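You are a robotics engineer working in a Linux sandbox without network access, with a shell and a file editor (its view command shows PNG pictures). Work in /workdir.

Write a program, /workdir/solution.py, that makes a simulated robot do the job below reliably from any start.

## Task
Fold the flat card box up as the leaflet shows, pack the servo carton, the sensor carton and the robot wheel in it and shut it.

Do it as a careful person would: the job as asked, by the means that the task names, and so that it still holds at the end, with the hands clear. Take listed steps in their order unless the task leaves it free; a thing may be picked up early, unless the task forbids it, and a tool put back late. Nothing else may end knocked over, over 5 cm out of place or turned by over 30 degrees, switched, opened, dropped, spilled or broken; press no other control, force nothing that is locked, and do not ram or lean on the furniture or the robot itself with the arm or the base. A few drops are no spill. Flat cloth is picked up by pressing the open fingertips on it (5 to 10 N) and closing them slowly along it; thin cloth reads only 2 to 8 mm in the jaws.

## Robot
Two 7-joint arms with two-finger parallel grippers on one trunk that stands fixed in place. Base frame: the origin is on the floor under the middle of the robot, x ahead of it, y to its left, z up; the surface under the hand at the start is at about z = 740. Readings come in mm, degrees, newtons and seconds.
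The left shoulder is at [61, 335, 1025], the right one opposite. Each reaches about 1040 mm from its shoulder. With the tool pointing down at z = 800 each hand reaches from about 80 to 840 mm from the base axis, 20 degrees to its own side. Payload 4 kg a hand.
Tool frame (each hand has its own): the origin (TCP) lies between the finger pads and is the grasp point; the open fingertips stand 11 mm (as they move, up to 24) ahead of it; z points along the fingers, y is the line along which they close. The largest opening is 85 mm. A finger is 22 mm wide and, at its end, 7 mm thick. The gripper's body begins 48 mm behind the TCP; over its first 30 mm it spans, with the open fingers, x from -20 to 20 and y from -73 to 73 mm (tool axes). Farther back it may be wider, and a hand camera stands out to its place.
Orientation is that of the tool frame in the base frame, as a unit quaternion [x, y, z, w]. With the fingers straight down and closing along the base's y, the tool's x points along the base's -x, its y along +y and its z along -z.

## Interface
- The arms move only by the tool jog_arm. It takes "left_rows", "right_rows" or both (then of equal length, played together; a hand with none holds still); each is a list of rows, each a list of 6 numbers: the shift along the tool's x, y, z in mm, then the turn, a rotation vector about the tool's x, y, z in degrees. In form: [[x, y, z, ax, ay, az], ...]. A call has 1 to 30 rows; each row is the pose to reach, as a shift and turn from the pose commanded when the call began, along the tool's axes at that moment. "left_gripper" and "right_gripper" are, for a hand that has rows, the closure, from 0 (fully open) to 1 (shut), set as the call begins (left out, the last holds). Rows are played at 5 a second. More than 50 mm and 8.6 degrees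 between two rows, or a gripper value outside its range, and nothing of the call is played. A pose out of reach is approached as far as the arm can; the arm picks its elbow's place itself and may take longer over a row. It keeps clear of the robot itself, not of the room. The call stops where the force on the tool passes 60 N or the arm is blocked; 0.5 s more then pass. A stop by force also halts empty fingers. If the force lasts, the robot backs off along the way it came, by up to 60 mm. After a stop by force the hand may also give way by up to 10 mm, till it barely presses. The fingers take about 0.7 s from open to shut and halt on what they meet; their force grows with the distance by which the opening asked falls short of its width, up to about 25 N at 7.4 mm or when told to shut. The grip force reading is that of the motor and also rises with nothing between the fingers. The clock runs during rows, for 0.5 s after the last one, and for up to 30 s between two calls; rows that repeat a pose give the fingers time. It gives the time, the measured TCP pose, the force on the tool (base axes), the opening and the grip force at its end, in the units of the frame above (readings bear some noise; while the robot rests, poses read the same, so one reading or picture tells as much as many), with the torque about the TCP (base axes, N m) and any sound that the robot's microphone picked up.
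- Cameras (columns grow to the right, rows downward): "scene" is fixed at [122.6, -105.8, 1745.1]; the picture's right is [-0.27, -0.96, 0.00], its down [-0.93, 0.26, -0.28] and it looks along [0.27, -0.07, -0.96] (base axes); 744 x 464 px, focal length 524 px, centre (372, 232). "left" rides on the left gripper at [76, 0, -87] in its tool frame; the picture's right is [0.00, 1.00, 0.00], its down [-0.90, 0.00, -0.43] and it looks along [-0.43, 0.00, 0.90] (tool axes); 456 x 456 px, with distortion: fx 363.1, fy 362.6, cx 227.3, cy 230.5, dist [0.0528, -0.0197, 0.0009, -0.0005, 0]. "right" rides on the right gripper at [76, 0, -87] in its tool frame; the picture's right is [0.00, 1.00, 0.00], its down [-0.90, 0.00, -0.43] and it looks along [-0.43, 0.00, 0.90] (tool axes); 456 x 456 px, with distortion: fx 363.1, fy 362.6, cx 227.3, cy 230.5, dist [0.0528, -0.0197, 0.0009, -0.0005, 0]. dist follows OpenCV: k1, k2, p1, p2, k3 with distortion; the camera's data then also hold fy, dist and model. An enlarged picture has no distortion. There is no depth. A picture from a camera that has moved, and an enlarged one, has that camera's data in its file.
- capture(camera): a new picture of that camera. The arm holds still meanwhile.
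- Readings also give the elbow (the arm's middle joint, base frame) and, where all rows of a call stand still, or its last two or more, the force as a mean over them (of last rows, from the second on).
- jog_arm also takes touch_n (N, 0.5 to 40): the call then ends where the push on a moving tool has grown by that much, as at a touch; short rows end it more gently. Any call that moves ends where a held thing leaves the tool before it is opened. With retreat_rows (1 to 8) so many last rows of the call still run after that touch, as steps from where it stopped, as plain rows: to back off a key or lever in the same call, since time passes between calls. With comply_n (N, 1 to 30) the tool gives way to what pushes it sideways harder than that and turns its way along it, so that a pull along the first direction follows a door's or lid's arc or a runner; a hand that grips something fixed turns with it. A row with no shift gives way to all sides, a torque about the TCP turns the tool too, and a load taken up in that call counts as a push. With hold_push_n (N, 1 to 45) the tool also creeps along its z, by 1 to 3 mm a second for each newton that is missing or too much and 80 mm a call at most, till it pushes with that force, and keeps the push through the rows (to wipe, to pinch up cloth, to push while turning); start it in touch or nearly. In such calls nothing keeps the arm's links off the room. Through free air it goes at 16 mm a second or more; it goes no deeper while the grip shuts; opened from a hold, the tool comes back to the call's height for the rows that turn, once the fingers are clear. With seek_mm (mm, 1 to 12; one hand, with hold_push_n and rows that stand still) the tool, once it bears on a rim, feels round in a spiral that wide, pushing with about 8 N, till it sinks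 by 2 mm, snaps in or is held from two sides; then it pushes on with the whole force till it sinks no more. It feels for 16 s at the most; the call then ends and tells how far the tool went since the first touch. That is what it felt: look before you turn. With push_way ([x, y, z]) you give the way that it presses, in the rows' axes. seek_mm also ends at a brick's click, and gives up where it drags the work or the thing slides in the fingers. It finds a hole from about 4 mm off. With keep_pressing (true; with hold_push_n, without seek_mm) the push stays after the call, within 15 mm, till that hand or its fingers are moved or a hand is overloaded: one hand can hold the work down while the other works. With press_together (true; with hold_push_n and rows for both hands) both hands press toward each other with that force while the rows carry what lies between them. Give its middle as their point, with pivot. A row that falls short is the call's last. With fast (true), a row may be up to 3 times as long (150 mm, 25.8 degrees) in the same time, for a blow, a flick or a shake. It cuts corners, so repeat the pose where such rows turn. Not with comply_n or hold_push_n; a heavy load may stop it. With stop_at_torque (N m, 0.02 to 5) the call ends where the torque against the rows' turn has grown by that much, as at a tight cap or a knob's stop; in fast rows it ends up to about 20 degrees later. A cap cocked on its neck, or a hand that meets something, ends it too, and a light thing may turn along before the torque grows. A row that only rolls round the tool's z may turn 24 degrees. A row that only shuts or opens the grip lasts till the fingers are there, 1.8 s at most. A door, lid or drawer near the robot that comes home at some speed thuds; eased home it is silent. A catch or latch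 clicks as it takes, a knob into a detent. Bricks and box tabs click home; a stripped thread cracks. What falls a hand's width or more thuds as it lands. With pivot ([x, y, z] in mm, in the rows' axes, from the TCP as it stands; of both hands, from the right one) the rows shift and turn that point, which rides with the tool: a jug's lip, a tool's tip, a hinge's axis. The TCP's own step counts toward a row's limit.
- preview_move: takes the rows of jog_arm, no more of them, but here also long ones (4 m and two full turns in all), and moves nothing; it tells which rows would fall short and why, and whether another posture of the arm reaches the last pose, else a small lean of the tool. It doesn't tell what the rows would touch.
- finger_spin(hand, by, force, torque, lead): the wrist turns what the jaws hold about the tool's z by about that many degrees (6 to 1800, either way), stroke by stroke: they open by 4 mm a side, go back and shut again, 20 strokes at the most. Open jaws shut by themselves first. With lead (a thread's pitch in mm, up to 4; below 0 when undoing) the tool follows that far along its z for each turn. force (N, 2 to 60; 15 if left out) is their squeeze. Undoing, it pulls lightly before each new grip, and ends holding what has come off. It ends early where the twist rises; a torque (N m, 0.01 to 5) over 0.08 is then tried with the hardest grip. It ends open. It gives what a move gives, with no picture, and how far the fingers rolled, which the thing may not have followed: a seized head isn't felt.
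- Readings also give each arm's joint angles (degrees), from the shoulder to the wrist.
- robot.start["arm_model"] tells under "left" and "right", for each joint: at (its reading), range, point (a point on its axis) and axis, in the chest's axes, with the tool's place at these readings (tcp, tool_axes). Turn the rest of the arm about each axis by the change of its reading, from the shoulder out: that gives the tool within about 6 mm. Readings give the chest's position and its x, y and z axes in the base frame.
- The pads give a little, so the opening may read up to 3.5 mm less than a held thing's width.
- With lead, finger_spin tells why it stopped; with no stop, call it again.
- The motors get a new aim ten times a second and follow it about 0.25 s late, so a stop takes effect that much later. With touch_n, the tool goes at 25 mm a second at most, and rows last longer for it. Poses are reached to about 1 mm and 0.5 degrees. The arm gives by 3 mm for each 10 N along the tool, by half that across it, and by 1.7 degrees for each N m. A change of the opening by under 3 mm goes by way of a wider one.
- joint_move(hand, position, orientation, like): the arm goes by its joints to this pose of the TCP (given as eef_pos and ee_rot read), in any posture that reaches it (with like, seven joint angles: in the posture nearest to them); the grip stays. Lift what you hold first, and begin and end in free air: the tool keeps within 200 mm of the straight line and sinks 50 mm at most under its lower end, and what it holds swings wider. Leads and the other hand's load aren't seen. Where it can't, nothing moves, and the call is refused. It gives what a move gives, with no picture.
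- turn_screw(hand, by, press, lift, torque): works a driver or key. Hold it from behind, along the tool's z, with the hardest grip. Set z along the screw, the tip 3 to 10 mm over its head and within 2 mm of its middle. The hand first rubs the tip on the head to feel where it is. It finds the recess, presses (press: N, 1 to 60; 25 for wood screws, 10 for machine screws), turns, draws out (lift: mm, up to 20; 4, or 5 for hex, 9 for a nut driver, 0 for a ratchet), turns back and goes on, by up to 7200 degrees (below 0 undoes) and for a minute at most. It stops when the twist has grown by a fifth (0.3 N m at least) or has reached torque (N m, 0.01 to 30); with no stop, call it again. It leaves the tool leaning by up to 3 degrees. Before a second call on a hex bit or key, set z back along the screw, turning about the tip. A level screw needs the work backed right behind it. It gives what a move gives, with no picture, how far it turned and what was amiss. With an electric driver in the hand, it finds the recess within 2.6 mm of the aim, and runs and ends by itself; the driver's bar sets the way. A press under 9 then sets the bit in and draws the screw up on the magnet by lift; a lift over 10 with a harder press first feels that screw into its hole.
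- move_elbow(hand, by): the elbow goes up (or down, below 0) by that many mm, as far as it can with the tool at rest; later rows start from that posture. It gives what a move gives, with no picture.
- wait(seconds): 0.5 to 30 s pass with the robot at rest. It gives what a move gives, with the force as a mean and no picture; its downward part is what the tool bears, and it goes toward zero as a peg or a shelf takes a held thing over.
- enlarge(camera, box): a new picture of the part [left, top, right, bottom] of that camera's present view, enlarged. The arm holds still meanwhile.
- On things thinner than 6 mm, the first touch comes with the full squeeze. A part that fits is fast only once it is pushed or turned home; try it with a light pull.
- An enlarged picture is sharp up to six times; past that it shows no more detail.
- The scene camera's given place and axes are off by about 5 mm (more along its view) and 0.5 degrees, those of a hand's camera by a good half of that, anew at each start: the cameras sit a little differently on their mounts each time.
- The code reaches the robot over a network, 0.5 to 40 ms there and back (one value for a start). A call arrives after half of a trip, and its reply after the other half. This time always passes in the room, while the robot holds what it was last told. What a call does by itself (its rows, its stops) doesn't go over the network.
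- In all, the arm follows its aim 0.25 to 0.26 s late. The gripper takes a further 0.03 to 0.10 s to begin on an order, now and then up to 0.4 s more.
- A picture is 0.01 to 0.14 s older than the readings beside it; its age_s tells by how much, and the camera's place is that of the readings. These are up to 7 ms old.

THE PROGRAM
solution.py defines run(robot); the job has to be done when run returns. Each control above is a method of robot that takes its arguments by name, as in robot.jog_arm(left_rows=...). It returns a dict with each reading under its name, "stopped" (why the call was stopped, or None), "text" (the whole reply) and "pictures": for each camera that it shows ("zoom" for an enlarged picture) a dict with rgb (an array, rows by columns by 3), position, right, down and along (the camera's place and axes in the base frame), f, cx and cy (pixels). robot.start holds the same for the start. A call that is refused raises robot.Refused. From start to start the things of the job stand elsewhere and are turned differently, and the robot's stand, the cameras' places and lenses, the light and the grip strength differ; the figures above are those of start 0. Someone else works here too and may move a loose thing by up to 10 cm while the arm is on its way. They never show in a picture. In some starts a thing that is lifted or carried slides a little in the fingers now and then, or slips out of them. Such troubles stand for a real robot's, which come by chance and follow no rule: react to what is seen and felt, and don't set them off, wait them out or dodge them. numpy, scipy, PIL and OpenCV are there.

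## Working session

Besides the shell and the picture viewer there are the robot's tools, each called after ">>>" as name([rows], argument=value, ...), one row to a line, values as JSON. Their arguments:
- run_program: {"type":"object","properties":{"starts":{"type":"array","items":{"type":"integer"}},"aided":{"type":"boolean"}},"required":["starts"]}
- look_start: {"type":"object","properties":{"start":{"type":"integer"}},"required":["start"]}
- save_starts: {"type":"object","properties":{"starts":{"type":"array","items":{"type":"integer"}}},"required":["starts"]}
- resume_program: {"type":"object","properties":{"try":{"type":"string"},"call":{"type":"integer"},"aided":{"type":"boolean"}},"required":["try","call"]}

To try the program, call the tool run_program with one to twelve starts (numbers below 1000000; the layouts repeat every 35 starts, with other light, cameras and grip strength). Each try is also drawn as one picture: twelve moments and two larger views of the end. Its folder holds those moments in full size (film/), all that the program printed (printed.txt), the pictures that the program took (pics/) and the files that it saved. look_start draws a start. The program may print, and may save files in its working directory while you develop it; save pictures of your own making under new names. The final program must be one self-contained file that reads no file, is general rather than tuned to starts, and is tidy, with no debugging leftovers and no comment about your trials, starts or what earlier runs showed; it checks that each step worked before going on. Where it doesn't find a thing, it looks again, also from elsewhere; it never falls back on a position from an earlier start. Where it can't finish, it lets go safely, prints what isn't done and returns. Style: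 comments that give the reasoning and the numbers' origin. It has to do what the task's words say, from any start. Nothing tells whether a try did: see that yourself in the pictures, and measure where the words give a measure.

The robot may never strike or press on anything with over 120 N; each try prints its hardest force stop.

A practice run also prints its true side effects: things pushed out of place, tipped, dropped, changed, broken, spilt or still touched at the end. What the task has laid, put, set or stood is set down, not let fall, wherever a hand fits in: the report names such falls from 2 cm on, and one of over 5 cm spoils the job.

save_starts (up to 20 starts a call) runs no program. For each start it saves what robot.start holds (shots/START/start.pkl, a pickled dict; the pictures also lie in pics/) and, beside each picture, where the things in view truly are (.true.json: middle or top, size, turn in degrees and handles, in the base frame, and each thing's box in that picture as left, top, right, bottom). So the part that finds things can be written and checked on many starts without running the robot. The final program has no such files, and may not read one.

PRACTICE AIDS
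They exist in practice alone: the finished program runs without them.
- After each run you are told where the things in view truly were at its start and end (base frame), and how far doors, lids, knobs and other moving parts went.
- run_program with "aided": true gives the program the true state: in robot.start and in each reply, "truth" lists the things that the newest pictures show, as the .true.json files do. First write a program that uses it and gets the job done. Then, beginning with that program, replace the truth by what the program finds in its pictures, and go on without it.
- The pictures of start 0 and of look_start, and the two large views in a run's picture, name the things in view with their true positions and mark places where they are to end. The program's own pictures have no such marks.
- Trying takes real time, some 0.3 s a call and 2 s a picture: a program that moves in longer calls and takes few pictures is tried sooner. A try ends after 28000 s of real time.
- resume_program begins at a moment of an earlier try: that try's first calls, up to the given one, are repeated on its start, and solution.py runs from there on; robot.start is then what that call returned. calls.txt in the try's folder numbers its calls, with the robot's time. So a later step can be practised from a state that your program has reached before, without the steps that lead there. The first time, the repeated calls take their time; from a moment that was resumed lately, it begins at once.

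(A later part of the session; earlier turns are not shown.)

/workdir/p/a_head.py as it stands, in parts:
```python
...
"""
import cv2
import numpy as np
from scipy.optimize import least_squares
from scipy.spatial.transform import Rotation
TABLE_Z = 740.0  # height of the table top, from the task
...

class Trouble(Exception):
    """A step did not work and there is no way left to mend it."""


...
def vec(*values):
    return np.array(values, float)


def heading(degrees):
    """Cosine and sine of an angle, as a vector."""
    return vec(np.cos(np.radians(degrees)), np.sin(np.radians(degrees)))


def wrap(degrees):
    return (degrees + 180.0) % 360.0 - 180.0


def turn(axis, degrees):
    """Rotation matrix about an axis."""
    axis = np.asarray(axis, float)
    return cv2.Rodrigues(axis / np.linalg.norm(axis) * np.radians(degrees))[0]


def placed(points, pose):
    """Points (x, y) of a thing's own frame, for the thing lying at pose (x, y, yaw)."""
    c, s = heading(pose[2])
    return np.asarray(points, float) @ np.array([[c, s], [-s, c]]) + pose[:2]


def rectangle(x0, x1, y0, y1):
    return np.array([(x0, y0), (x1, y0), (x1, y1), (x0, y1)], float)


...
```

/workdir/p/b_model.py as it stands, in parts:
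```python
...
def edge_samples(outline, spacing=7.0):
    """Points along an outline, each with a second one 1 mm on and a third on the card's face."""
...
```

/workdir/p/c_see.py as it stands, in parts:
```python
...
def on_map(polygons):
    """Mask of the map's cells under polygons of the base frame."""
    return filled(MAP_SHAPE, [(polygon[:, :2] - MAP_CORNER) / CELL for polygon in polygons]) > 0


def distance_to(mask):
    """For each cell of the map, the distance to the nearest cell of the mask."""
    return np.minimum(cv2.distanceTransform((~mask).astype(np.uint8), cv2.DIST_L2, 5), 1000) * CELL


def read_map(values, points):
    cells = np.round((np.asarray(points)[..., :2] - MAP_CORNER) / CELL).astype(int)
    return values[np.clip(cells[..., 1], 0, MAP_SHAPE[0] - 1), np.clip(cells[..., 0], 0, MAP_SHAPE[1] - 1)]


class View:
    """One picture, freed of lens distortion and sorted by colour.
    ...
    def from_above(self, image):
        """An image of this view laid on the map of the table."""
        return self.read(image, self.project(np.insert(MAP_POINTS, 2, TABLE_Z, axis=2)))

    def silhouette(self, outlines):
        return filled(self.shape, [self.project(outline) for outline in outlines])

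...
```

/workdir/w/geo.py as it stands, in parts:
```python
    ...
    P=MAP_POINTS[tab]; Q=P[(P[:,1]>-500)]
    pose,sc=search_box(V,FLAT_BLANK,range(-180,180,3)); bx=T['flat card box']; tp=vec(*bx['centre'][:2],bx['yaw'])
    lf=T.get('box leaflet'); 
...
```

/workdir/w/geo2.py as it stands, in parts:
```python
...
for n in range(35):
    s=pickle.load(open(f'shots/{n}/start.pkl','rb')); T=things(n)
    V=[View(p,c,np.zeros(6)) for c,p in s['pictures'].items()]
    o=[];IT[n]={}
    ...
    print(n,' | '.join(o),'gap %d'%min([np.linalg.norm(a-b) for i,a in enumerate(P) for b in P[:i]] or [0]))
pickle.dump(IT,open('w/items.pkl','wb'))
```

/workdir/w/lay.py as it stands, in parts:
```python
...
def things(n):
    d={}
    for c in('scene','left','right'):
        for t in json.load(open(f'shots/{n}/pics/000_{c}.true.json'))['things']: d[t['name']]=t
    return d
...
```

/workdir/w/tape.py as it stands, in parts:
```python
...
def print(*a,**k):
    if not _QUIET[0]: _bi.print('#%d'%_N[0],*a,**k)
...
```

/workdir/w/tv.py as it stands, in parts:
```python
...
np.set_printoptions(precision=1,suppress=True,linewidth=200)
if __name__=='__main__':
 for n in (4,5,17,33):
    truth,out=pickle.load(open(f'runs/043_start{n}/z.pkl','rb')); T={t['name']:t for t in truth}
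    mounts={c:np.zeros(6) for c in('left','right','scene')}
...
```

View /workdir/runs/043_start33/film.png

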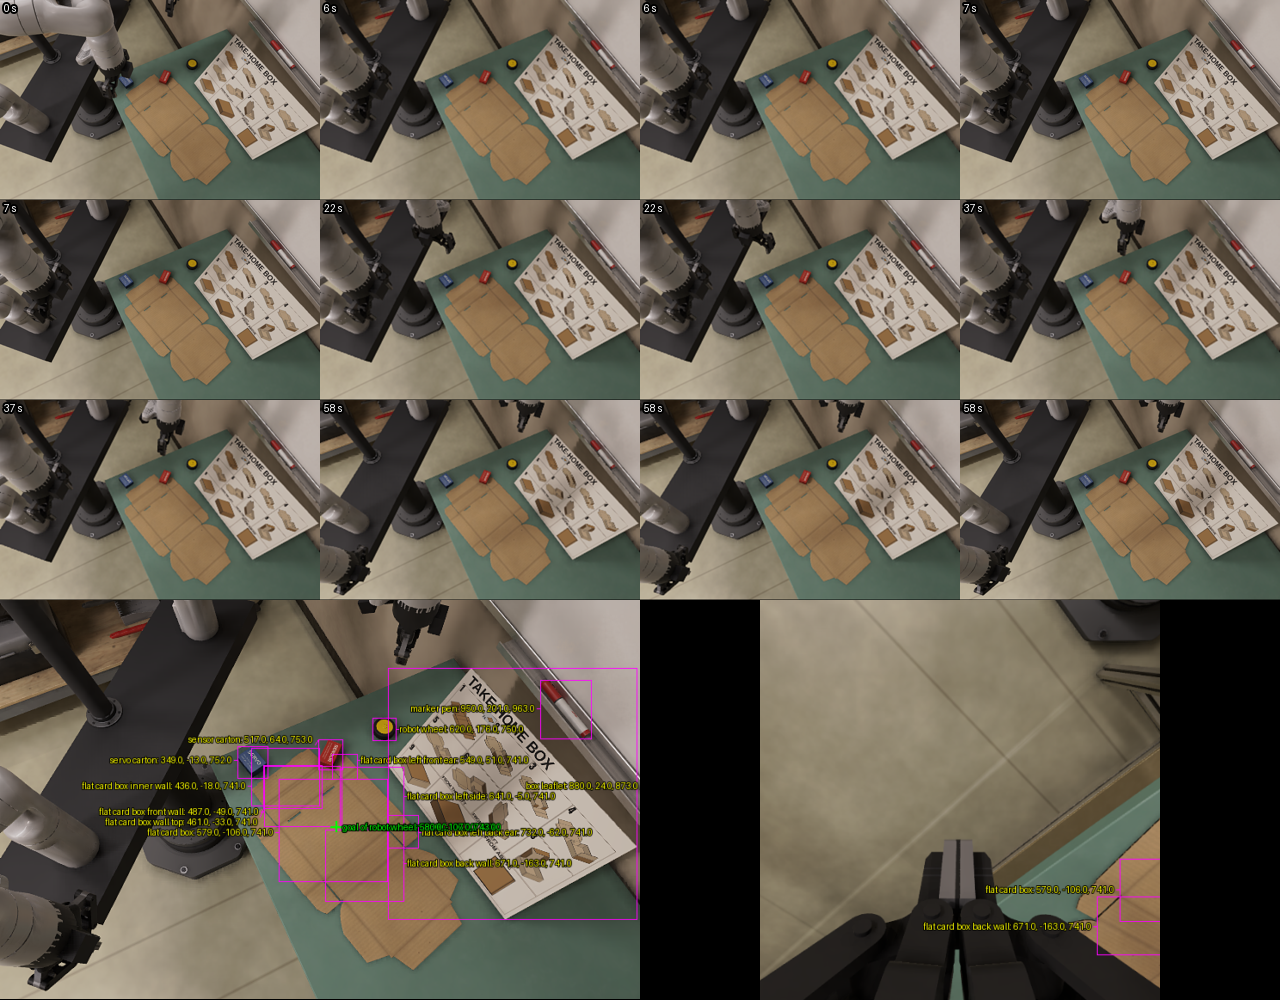

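```bash
cd /workdir && python3 - <<'E'
s=open('p/a_head.py').read()
s=s.replace('''import cv2
import numpy as np
''','''import re
from collections import namedtuple

import cv2
import numpy as np
''')
s=s.replace('''class Trouble(Exception):
    """A step did not work and there is no way left to mend it."""
''','''class Snag(Exception):
    """One go at a step went wrong; the step may be tried again."""


class GiveUp(Exception):
    """A step has failed too often for the job to go on."""
''')
s=s.replace('''def turn(axis''','''def excess(values):
    """Sum of the positive values along the last axis."""
    return np.maximum(values, 0).sum(axis=-1)


def turn(axis''')
s=s.replace('''    """Points (x, y) of a thing's own frame, for the thing lying at pose (x, y, yaw)."""
    c, s = heading(pose[2])
    return np.asarray(points, float) @ np.array([[c, s], [-s, c]]) + pose[:2]
''','''    """Points (x, y) of a thing's own frame, for the thing at pose (x, y, yaw) or at many poses."""
    (px, py), (x, y, yaw) = np.asarray(points, float).T, np.moveaxis(np.asarray(pose, float), -1, 0)[..., None]
    c, s = heading(yaw)
    return np.stack([x + c * px - s * py, y + s * px + c * py], axis=-1)
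''')
open('p/a_head.py','w').write(s)
E
cat > p/d_arms.py <<'E'
# ---------------------------------------------------------------- the arms

TIP = 24.0         # the shut fingertips stand this far ahead of the TCP
TIP_HALF = 11.0    # and are twice this long along the tool's x
OPENING = 85.0
WRIST = 310.0      # the wrist's middle lies this far behind the TCP
REACH = (272, 712)  # span of the wrist from the shoulder: elbow limit and full stretch, less a margin

# How the arm gives under load, fitted to commanded and measured poses: rad per N mm at each joint,
# mm per N along the tool's axes, and rad per N mm at the tool (the task's 1.7 degrees per N m).
JOINT_GIVE = 1e-6 * vec(0.95, 1.05, 1.0, 0.8, 1.05, 1.6, 0.0)
TOOL_GIVE = vec(0.19, 0.19, 0.29)
TOOL_TWIST = 28.5e-6

# Where a point of the tool is to be, the tool's axes, that point (tool frame), and the force that
# is expected on it there.
Spot = namedtuple("Spot", "place axes point load", defaults=(np.zeros(3), np.zeros(3)))


def fingertips_ahead(width):
    """How far the fingertips stand ahead of the TCP; each finger swings on a link of 57 mm."""
    return TIP + 57.15 * (np.sqrt(1 - (width / 114.3 - 0.103) ** 2) - 0.9947)


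def pointing_down(camera, lean=(0, 0)):
    """Tool axes with the camera on this side, and the top leaning by (x, y) degrees."""
    x = vec(*camera, 0)
    axes = np.column_stack([x, np.cross((0, 0, -1), x), (0, 0, -1)])
    return turn((-lean[1], lean[0], 0), np.hypot(*lean)) @ axes if np.any(lean) else axes


def rotation_between(axes, other):
    """Rotation vector from one set of axes to another, in the axes of the first."""
    return Rotation.from_matrix(axes.T @ other).as_rotvec()


class Hand:
    """One arm: its kinematics, its latest readings, and the pose it was last told to take."""

    def __init__(self, name, start):
        model, chest = start["arm_model"][name], np.array(start["chest position"])
        self.name = name
        self.model_angles, self.limits = np.array(model["at"]), np.array(model["range"])
        self.pivots, self.hinges = np.array(model["point"]) + chest, np.array(model["axis"], float)
        self.model_tool = np.array(model["tcp"]) + chest, Rotation.from_matrix(np.array(model["tool_axes"]).T).as_matrix()
        self.shoulder = self.pivots[1]
        self.read(start)
        self.aim = self.pose

    def read(self, reply):
        name = self.name
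        self.pose = np.array(reply[f"{name}_eef_pos"]), Rotation.from_quat(reply[f"{name}_ee_rot"]).as_matrix()
        self.force = np.array(reply.get(f"{name}_mean force", reply[f"{name}_ft_force"]))
        self.width = reply[f"{name}_gripper_width"]
        self.angles = np.array(reply[f"{name}_joint angles"])

    def forward(self, angles):
        """The tool's place and axes at these joint angles, and the Jacobian there."""
        rotation, shift, pivots, hinges = np.eye(3), np.zeros(3), [], []
        for pivot, hinge, angle in zip(self.pivots, self.hinges, angles - self.model_angles):
            pivots.append(rotation @ pivot + shift)
            hinges.append(rotation @ hinge)
            rotation = rotation @ turn(hinge, angle)
            shift = pivots[-1] - rotation @ pivot
        place = rotation @ self.model_tool[0] + shift
        return place, rotation @ self.model_tool[1], np.vstack([np.cross(hinges, place - pivots).T, np.transpose(hinges)])

    def solve(self, angles, place, axes):
        """Joint angles for a pose, found from these with the third joint left as it is; or None."""
        scale = vec(1, 1, 1, 300, 300, 300)  # a radian counts as much as 300 mm
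        for _ in range(40):
            at, at_axes, jacobian = self.forward(angles)
            error = scale * np.r_[place - at, at_axes @ rotation_between(at_axes, axes)]
            if np.linalg.norm(error) < 0.3:
                return angles
            jacobian = scale[:, None] * jacobian * (np.arange(7) != 2)
            step = np.degrees(jacobian.T @ np.linalg.solve(jacobian @ jacobian.T + 100 * np.eye(6), error))
            angles = angles + step * min(1, 15 / abs(step).max())
        return None

    def posture(self, place, axes):
        """Joint angles with the elbow up and a little outward, which leaves room for the other arm."""
        side = 1 if self.name == "left" else -1
        wrist = place - WRIST * axes[:, 2] - self.shoulder
        swing = np.degrees(np.arctan2(-side * wrist[1], wrist[0]))
        roll = wrap(-np.degrees(np.arctan2(side * axes[1, 0], axes[0, 0])) - swing)
        best = (-np.inf, None)
        for elbow in (-20, -35, -5, -50, 10):
            angles = self.solve(vec(swing + 0.6 * elbow, 40, elbow, 85, -0.6 * elbow, 55, roll), place, axes)
            if angles is not None:
                angles[6] = wrap(angles[6])
                margin = np.minimum(angles - self.limits[:, 0], self.limits[:, 1] - angles)
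                if margin[3] > 0 and np.delete(margin, 3).min() > 15:  # the elbow's bend is not free
                    return angles
                if margin.min() > best[0]:
                    best = (margin.min(), angles)
        return best[1]

    def upright(self, place, camera_yaw):
        """Tool axes pointing down, leaning just enough to keep the wrist within its reach."""
        outward = place[:2] - self.shoulder[:2]
        span, rise = np.linalg.norm(outward), place[2] + WRIST - self.shoulder[2]
        shift = np.clip(span, *np.sqrt(np.maximum(np.square(REACH) - rise ** 2, 0))) - span
        return pointing_down(heading(camera_yaw), outward / span * np.degrees(shift / WRIST))

    def command_for(self, spot):
        """The pose to command so that the tool, giving under the spot's load, comes to the spot."""
        place = spot.place - spot.axes @ spot.point
        if not spot.load.any():
            return place, spot.axes
        angles = self.solve(self.angles, place, spot.axes)
        jacobian = self.forward(self.angles if angles is None else angles)[2]
        wrench = np.r_[spot.load, np.cross(spot.axes @ spot.point, spot.load)]
        give = jacobian @ (JOINT_GIVE * (jacobian.T @ wrench))
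        give += np.r_[spot.axes @ (TOOL_GIVE * (spot.load @ spot.axes)), TOOL_TWIST * wrench[3:]]
        return place - give[:3], Rotation.from_rotvec(-give[3:]).as_matrix() @ spot.axes


class Arms:
    """Moves both hands through spots of the base frame, and takes pictures."""

    def __init__(self, robot):
        self.robot = robot
        self.hands = {name: Hand(name, robot.start) for name in ("left", "right")}
        self.mounts = {camera: np.zeros(6) for camera in ("left", "right", "scene")}
        self.heard = ""

    def __getitem__(self, name):
        return self.hands[name]

    def call(self, control, **arguments):
        try:
            reply = getattr(self.robot, control)(**arguments)
        except self.robot.Refused as refusal:
            raise Snag(f"{control} was refused: {refusal}") from None
        if "left_eef_pos" in reply:
            for hand in self.hands.values():
                hand.read(reply)
        self.heard += str(reply.get("heard", ""))
        return reply

    def view(self, camera):
        return View(self.call("capture", camera=camera)["pictures"][camera], camera, self.mounts[camera])

    def swing(self, name, spot):
        """Go by the joints. Long turns by rows let the posture drift into a joint's limit."""
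        hand = self.hands[name]
        place, axes = hand.command_for(spot)
        angles = hand.posture(place, axes)
        if angles is None:
            raise Snag(f"the {name} hand cannot reach {place.round()}")
        reply = self.call("joint_move", hand=name, position=place.tolist(),
                          orientation=Rotation.from_matrix(axes).as_quat().tolist(), like=angles.tolist())
        hand.aim = hand.pose if reply["stopped"] else (place, axes)
        if reply["stopped"]:
            raise Snag(reply["stopped"])

    def move(self, speed=200.0, dwell=0.0, width=None, touch=None, carrying=False, **ways):
        """Lead each named hand through its list of spots, in step, at up to speed mm/s.

        width is the opening for those hands. Gives True if the move ended early at a touch.
        """
        paths = {name: [self.hands[name].aim] for name in ways}
        for leg in range(max(map(len, ways.values()))):
            ends = {name: self.hands[name].command_for(way[min(leg, len(way) - 1)]) for name, way in ways.items()}
            legs = {name: (*paths[name][-1], place - paths[name][-1][0], rotation_between(paths[name][-1][1], axes))
                    for name, (place, axes) in ends.items()}
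            # Rows come five a second and may turn 8.6 degrees; 6 leaves room to go on after a stop.
            count = max(max(np.linalg.norm(shift) * 5 / speed, np.degrees(np.linalg.norm(spin)) / 6, 1)
                        for _, _, shift, spin in legs.values())
            for share in np.linspace(0, 1, int(np.ceil(count)) + 1)[1:]:
                for name, (place, axes, shift, spin) in legs.items():
                    paths[name].append((place + shift * share, axes @ Rotation.from_rotvec(spin * share).as_matrix()))
        paths = {name: path[1:] + path[-1:] * round(dwell * 5) for name, path in paths.items()}
        options = {} if touch is None else {"touch_n": touch}
        if width is not None:
            options.update({f"{name}_gripper": 1 - width / OPENING for name in ways})
        return self.play(paths, options, carrying)

    def play(self, paths, options, carrying):
        stops = 0
        while any(paths.values()):
            rows = {}
            for name, path in paths.items():
                place, axes = self.hands[name].aim
                rows[f"{name}_rows"] = [np.r_[(p - place) @ axes, np.degrees(rotation_between(axes, a))].tolist()
                                        for p, a in path[:30]]
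            reply = self.call("jog_arm", **rows, **options)
            stop, played = reply["stopped"], 30
            for name, path in paths.items():
                hand = self.hands[name]
                hand.aim = hand.pose if stop else path[:30][-1]
                if f"{name} hand out of reach" in reply["text"] and np.linalg.norm(hand.aim[0] - hand.pose[0]) > 4:
                    hand.aim = hand.pose
                    raise Snag(f"the {name} hand fell short")
            if stop and "as much as was asked" in stop:
                return True
            if stop:
                # Card that slides between open fingers is reported like a dropped thing: go on.
                stops += 1
                if carrying or "left the tool" not in stop or stops > 3:
                    raise Snag(stop)
                row = re.search(r"row (\d+)", stop)
                played = int(row.group(1)) - 1 if row else 0
            paths = {name: path[played:] for name, path in paths.items()}
        return False

    def lift(self, height, *names):
        """Raise the hands straight up until their TCPs are at least this far over the table."""
        aims = {name: self.hands[name].aim for name in names or self.hands}
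        ways = {name: [Spot(vec(*place[:2], TABLE_Z + height), axes)]
                for name, (place, axes) in aims.items() if place[2] < TABLE_Z + height - 2}
        if ways:
            self.move(speed=150, **ways)


E
cat > p/e_plan.py <<'E'
# ---------------------------------------------------------------- where to work and to set things down

BLANK_MIDDLE = (0.0, 60.0)
BLANK_RIM = np.concatenate([samples[::2, 0, :2] for samples in EDGE_SAMPLES.values()] + FLAT_BLANK)
SLIDE_SPREAD = 110.0  # fingertips this far from the middle are on card however the blank is turned

# Places of the box frame that the folding needs. Wrists: (x, y, height) at each hand's extremes.
WRISTS = {"left": [(165, 0, 334), (-150, -100, 356), (0, -420, 255), (150, 215, 334), (-60, 0, 334),
                   (55, 205, 534), (0, 110, 500)],
          "right": [(-165, 0, 334), (-116, 0, 534), (150, 100, 356), (-150, 215, 334), (25, 350, 334),
                    (0, 295, 277)]}
PRESSED = [(75, 65), (-75, 65), (75, -65), (-75, -65), (0, -120), (55, 215), (-55, 215)]
LIFTED_EDGES = [(144.7, 0), (-144.7, 0), (0, -FRONT_EDGE), (131.7, 215), (-131.7, 215), (25, 332.5)]
# The far hand's camera reaches 258 mm out, but 100 mm up, where the leaflet has leaned 45 mm back.
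HAND_ROOM = [(-215, -45), (-215, 45), (-202, 170), (-202, 260), (-180, -110), (-180, 110), (25, 380)]
FINGER_ROOM = [rectangle(-172, 172, -16, 16), rectangle(-160, 160, 199, 231), rectangle(-16, 41, -222, 360)]

# Outline of the gripper's body and camera in the tool's (x, y), from the task's figures.
HAND_OUTLINE = [(20, 73), (-20, 73), (-20, -73), (20, -73), (-48, 0), (70, 48), (70, -48), (100, 25), (100, -25)]
FINGER_THICKNESS = 13.0
GRASP_SLACK = 14.0  # the jaws open this much wider than a part: five times the error of sight
GRASP_YAWS = (-170, 110)  # the left hand can turn its camera through these without unwinding its wrist


def part_outline(name, pose=(0, 0, 0)):
    length, width, _ = PARTS[name]
    if name == WHEEL:
        return placed(heading(np.arange(0, 360, 20)).T * length / 2, pose)
    return placed(edge_samples(rectangle(-length / 2, length / 2, -width / 2, width / 2), 8.0)[:, 0, :2], pose)


def jaws_outline(name, pose=(0, 0, 0)):
    """What the open fingers cover when they take a part across its width."""
    half = (PARTS[name][1] + GRASP_SLACK) / 2 + FINGER_THICKNESS
    return placed(rectangle(-TIP_HALF, TIP_HALF, -half, half), pose)


class Table:
    """Maps of the table: how far each cell lies inside its edges, and how far from foreign things."""

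    def __init__(self, views, box, parts):
        own = box.outlines() + [np.insert(part_outline(name, pose), 2, TABLE_Z + z, axis=1)
                                for name, pose in parts.items() for z in np.linspace(0, PARTS[name][2], 4)]
        green, bare = np.zeros(MAP_SHAPE, np.uint8), np.zeros(MAP_SHAPE, bool)
        for view in views:
            green |= view.from_above(view.table) > 0.9
            # Shrinking each view's free part keeps thin leads on the map though the views differ a little.
            free = view.table | cv2.dilate(view.silhouette(own), np.ones((13, 13), np.uint8))
            bare |= view.from_above(cv2.erode(free, np.ones((5, 5), np.uint8))) > 0.9
        _, labels, stats, _ = cv2.connectedComponentsWithStats(cv2.morphologyEx(green, cv2.MORPH_OPEN, np.ones((3, 3), np.uint8)))
        cells = MAP_POINTS[(labels > 0) & (stats[labels, cv2.CC_STAT_AREA] > 300)]
        if not len(cells):
            raise Snag("the table is not in sight")
        top = on_map([cv2.convexHull(cells.astype(np.float32))[:, 0]])  # the hull spans what covers it
        self.inside = distance_to(~top) - distance_to(top)
        foreign = cv2.morphologyEx(((self.inside > 20) & ~bare).astype(np.uint8), cv2.MORPH_OPEN, np.ones((3, 3), np.uint8))
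        # A wall with a ledge stands behind the table, so its back 80 mm are out of bounds too.
        back = (self.inside < 80) & (np.gradient(cv2.blur(self.inside, (5, 5)), CELL, axis=1) < -0.6)
        blocked = (foreign > 0) | back
        self.room = distance_to(blocked)
        # Up to this x the left hand can turn any way: its outline reaches 103 mm from its axis.
        self.aisle = MAP_POINTS[blocked & (MAP_POINTS[..., 1] > -250)][:, 0].min(initial=900) - 110

    def work_flaws(self, poses, arms):
        """By how many mm in all the box at these poses misses what the folding needs."""
        flaws = excess(20 - read_map(self.inside, placed(PRESSED, poses)))
        flaws += excess(5 - read_map(self.room, placed(HAND_ROOM, poses))) * 3
        flaws += excess(20 - read_map(self.room, placed(BLANK_RIM[::12], poses)))
        # A finger lifts an edge from the table's level, so the table's own edge must not be just there.
        inside = read_map(self.inside, placed(LIFTED_EDGES, poses))
        flaws += excess(np.minimum(14 - inside, inside + 18))
        for name, wrists in WRISTS.items():
            wrists, shoulder = np.array(wrists, float), arms[name].shoulder
            span = np.hypot(np.linalg.norm(placed(wrists[:, :2], poses) - shoulder[:2], axis=-1), TABLE_Z + wrists[:, 2] - shoulder[2])
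            flaws += excess(REACH[0] - span) + excess(span - REACH[1])
        return flaws

    def work_places(self, arms):
        """Poses for the box, best first: square to the robot, its floor midway between the shoulders."""
        poses = np.stack(np.meshgrid(np.arange(320, 580, 6.0), np.arange(-60, 90, 6.0), np.arange(140, 221, 4.0)), -1).reshape(-1, 3)
        # The flaws at nearby poses count too, as the blank is slid only to within a few mm.
        flaws = sum(self.work_flaws(poses + (dx, dy, 0), arms) for dx, dy in ((6, 0), (-6, 0), (0, 6), (0, -6))) / 4
        cost = flaws + 0.3 * abs(poses[:, 2] - 180) + 0.05 * abs(poses[:, 1] - 10) + 0.02 * abs(poses[:, 0] - 400)
        chosen = []
        for pose in poses[np.argsort(cost)[:600]]:
            if all(np.linalg.norm(pose[:2] - other[:2]) > 15 for other in chosen):
                chosen.append(pose)
        return chosen

    def slide_step(self, pose, goal):
        """The next stretch of a slide: the poses on it, and the two fingertips' places on the blank."""
        def middle(of):
            return placed([BLANK_MIDDLE], of)[0]

        shift, spin = middle(goal) - middle(pose), wrap(goal[2] - pose[2])
        most = min(1, 40 / max(abs(spin), 1), 250 / max(np.linalg.norm(shift), 1))
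        least_room = min(20, read_map(self.room, placed(BLANK_RIM, pose)).min())
        options = []
        for share in most * vec(1, 0.6, 0.3, 0):
            # The fingertips stay side by side as seen from the robot, one for each arm.
            tips = BLANK_MIDDLE + np.outer((1, -1), heading(90 - spin * share / 2 - pose[2])) * SLIDE_SPREAD
            for detour in range(0 if share else 40, 200, 10):  # toward the robot, away from the leaflet
                along = np.linspace(0, 1, 12)[:, None]
                yaws = pose[2] + spin * share * along
                middles = middle(pose) + (shift * share - (detour, 0)) * along
                poses = np.hstack([placed([np.negative(BLANK_MIDDLE)], np.hstack([middles, yaws]))[:, 0], yaws])
                flaw = excess(least_room - read_map(self.room, placed(BLANK_RIM, poses)).min(axis=1))
                flaw += excess(25 - read_map(self.inside, placed(tips, poses)).min(axis=1))
                options.append((10 * flaw + detour + 200 * (1 - share / most), poses, tips))
        return min(options, key=lambda option: option[0])[1:]

    def swept(self, pose, goal):
        """Distance to all that the blank passes over on its way, and that the fingers need there."""
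        outlines = [placed(outline, goal) for outline in FLAT_BLANK + FINGER_ROOM]
        for _ in range(12):
            poses, _ = self.slide_step(pose, goal)
            outlines += [placed(outline, pose) for pose in poses for outline in FLAT_BLANK]
            pose = poses[-1]
            if np.allclose(pose[:2], goal[:2], atol=1) and abs(wrap(pose[2] - goal[2])) < 1:
                break
        return distance_to(cv2.morphologyEx(on_map(outlines).astype(np.uint8), cv2.MORPH_CLOSE, np.ones((5, 5), np.uint8)) > 0)

    def grasp_flaws(self, name, poses, parts):
        """By how many mm the hand, at a part (x, y, yaw of the camera), comes too near other things."""
        others = distance_to(on_map([part_outline(other, pose) for other, pose in parts.items() if other != name]))
        jaws = jaws_outline(name)
        flaws = excess(8 - read_map(others, placed(np.concatenate([jaws, jaws * (1, 0.75)]), poses)))
        for share in (0, 0.33, 0.67):  # and on its way out to the aisle
            on_way = np.array(poses, float)
            on_way[..., 0] -= share * np.maximum(on_way[..., 0] - self.aisle, 0)
            flaws += excess(12 - read_map(self.room, placed(HAND_OUTLINE, on_way)))
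        return flaws

    def best_grasp(self, name, parts):
        """The camera's yaw for taking a part across its width, and that grasp's flaws."""
        x, y, yaw = parts[name]
        yaws = np.arange(-150.0, 91, 15) if name == WHEEL else wrap(vec(yaw, yaw + 180))
        poses = np.array([(x, y, yaw) for yaw in yaws if GRASP_YAWS[0] <= yaw <= GRASP_YAWS[1]])
        flaws = self.grasp_flaws(name, poses, parts)
        best = np.argmin(flaws + 0.01 * abs(abs(poses[:, 2]) - 90))  # it is packed at a yaw of +-90
        return poses[best, 2], flaws[best]

    def parking(self, name, parts, swept, shoulder):
        """A pose for a part that is clear of the blank and can be taken again, and its flaws."""
        cells = MAP_POINTS[::2, ::2][((self.inside > 28) & (swept > 28) & (self.room > 28))[::2, ::2]]
        cells = cells[np.linalg.norm(cells - shoulder[:2], axis=1) < REACH[1] + 30]
        if not len(cells):
            return None, np.inf
        poses = np.concatenate([np.insert(cells, 2, yaw, axis=1) for yaw in range(-150, 91, 30)])
        taken = distance_to(on_map([outline(other, pose) for other, pose in parts.items() if other != name
                                    for outline in (part_outline, jaws_outline)]))
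        rim = placed(part_outline(name), poses)
        flaws = self.grasp_flaws(name, poses, parts)
        for distances, margin in ((self.inside, 12), (swept, 20), (self.room, 12), (taken, 8)):
            flaws += np.maximum(margin - read_map(distances, rim).min(axis=1), 0) * 2
        # Filling the room from its far left leaves most for the next part; full stretch is second best.
        span = np.linalg.norm(poses[:, :2] - shoulder[:2], axis=1)
        best = np.argmin(flaws - 0.01 * (poses[:, 0] + poses[:, 1]) + 0.05 * np.maximum(span - 670, 0))
        return poses[best], flaws[best]

    def next_in_the_way(self, parts, swept):
        """Of the parts that the blank or the fingers would meet, the one that is easiest to take."""
        names = [name for name, pose in parts.items() if read_map(swept, part_outline(name, pose)).min() < 12]
        return min(names, key=lambda name: self.best_grasp(name, parts)[1], default=None)

    def choose_work_place(self, pose, parts, arms):
        """The best of the work places that leave room for the parts."""
        options = []
        for goal in self.work_places(arms)[:8]:
            swept, after, flaws = self.swept(pose, goal), dict(parts), self.work_flaws(goal, arms)
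            for _ in parts:
                name = self.next_in_the_way(after, swept)
                if name and flaws < np.inf:
                    after[name], flaw = self.parking(name, after, swept, arms["left"].shoulder)
                    flaws += flaw
                    if after[name] is None:
                        break
            options.append((flaws + 2 * len(options), goal))
            if flaws < 4:
                break
        return min(options, key=lambda option: option[0])[1]


E
cat > w/tp.py <<'E'
import sys,pickle,time,glob
exec(''.join(open(f).read() for f in sorted(glob.glob('p/[a-e]_*.py'))))
np.set_printoptions(precision=1,suppress=True,linewidth=200)
sys.path.insert(0,'w'); from lay import things
IT=pickle.load(open('w/items.pkl','rb'))
def draw(T,pose,goal,parts,after,swept,tag):
    im=np.zeros(MAP_SHAPE+(3,),np.uint8); im[T.inside>0]=(60,110,60); im[swept==0]=(70,130,160); im[T.room==0]=(220,220,220)
    im=cv2.resize(im,None,fx=2,fy=2,interpolation=0)
    px=lambda P:np.round((P-MAP_CORNER)/2).astype(np.int32)
    for o in FLAT_BLANK: cv2.polylines(im,[px(placed(o,pose))],1,(0,60,120)); cv2.polylines(im,[px(placed(o,goal))],1,(0,220,255))
    for k,c in zip(PARTS,((255,80,0),(0,0,255),(0,255,255))):
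        if k in parts:
            cv2.polylines(im,[px(part_outline(k,parts[k]))],1,c); cv2.fillPoly(im,[px(part_outline(k,after[k]))],c)
            g=vec(*after[k][:2],T.best_grasp(k,after)[0]); cv2.polylines(im,[cv2.convexHull(px(placed(HAND_OUTLINE,g)))],1,c)
    im=np.ascontiguousarray(im[130:680,110:560].transpose(1,0,2)[::-1,::-1]); cv2.putText(im,tag,(5,20),0,0.6,(0,0,255),2); return im
def plan(T,pose,parts,arms,tag):
    t0=time.time(); goal=T.choose_work_place(pose,parts,arms); sw=T.swept(pose,goal); after=dict(parts); o=[]
    for _ in parts:
        k=T.next_in_the_way(after,sw)
        if k: g=T.best_grasp(k,after)[1]; after[k],f=T.parking(k,after,sw,arms['left'].shoulder); o.append('%s g%.0f p%.0f'%(k[:5],g,f))
    steps=0; p=pose
    while steps<15 and (np.linalg.norm(p[:2]-goal[:2])>1 or abs(wrap(p[2]-goal[2]))>1): p=T.slide_step(p,goal)[0][-1]; steps+=1
    print(tag,goal,'flaw %.0f'%T.work_flaws(goal,arms),'aisle',T.aisle,'steps',steps,o,'%.1fs'%(time.time()-t0))
    return draw(T,pose,goal,parts,after,sw,str(tag))
if __name__=='__main__':
  ims=[]
  for n in map(int,sys.argv[1:]):
    s=pickle.load(open(f'shots/{n}/start.pkl','rb')); arms={h:Hand(h,s) for h in('left','right')}
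    V=[View(p,c,np.zeros(6)) for c,p in s['pictures'].items()]
    f=glob.glob(f'runs/043_start{n}/z.pkl')
    if f: V=[View(p,c,np.zeros(6)) for tag,c,p,_,_ in pickle.load(open(f[0],'rb'))[1] if c!='scene' and tag=='survey']+V[1:]
    bx=things(n)['flat card box']; pose=vec(*bx['centre'][:2],bx['yaw'])
    T=Table(V,Box(pose),IT[n]); ims.append(plan(T,pose,IT[n],arms,n))
  while len(ims)%4: ims.append(ims[0]*0)
  cv2.imwrite('w/m.png',cv2.resize(np.vstack([np.hstack(ims[i:i+4]) for i in range(0,len(ims),4)]),None,fx=.8,fy=.8,interpolation=cv2.INTER_AREA))
E
python3 w/tp.py 4 5 17 33 9 19 23 34 1 20 26 28
```

```text
4 [404.  12. 180.] flaw 0 aisle 514.0 steps 1 ['servo g0 p0', 'senso g0 p0', 'robot g0 p0'] 0.5s
5 [410.  12. 180.] flaw 0 aisle 530.0 steps 5 ['servo g0 p0', 'senso g0 p0', 'robot g0 p0'] 0.6s
17 [380.  12. 180.] flaw 0 aisle 502.0 steps 1 ['servo g0 p0'] 0.3s
33 [452.   6. 192.] flaw 0 aisle 550.0 steps 2 ['servo g0 p0', 'senso g0 p0'] 0.4s
9 [434. -12. 180.] flaw 0 aisle 646.0 steps 1 ['servo g0 p0', 'robot g0 p0'] 0.3s
19 [452.  30. 180.] flaw 0 aisle 662.0 steps 1 ['servo g0 p0', 'robot g0 p0'] 0.3s
23 [398.   6. 180.] flaw 0 aisle 542.0 steps 5 ['servo g0 p0', 'robot g0 p0'] 0.6s
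34 [440.  -6. 180.] flaw 0 aisle 570.0 steps 1 ['servo g0 p0', 'robot g0 p0'] 0.3s
1 [410. -18. 176.] flaw 0 aisle 194.0 steps 3 ['robot g0 p0', 'servo g12 p0', 'senso g24 p0'] 0.5s
20 [404.   6. 180.] flaw 0 aisle 546.0 steps 2 ['servo g0 p0', 'senso g0 p0', 'robot g0 p0'] 0.4s
26 [410.   6. 180.] flaw 0 aisle 558.0 steps 2 ['servo g0 p0', 'senso g0 p0'] 0.4s
28 [398.  12. 180.] flaw 0 aisle 618.0 steps 1 ['servo g0 p0', 'senso g0 p0', 'robot g0 p0'] 0.3s
```

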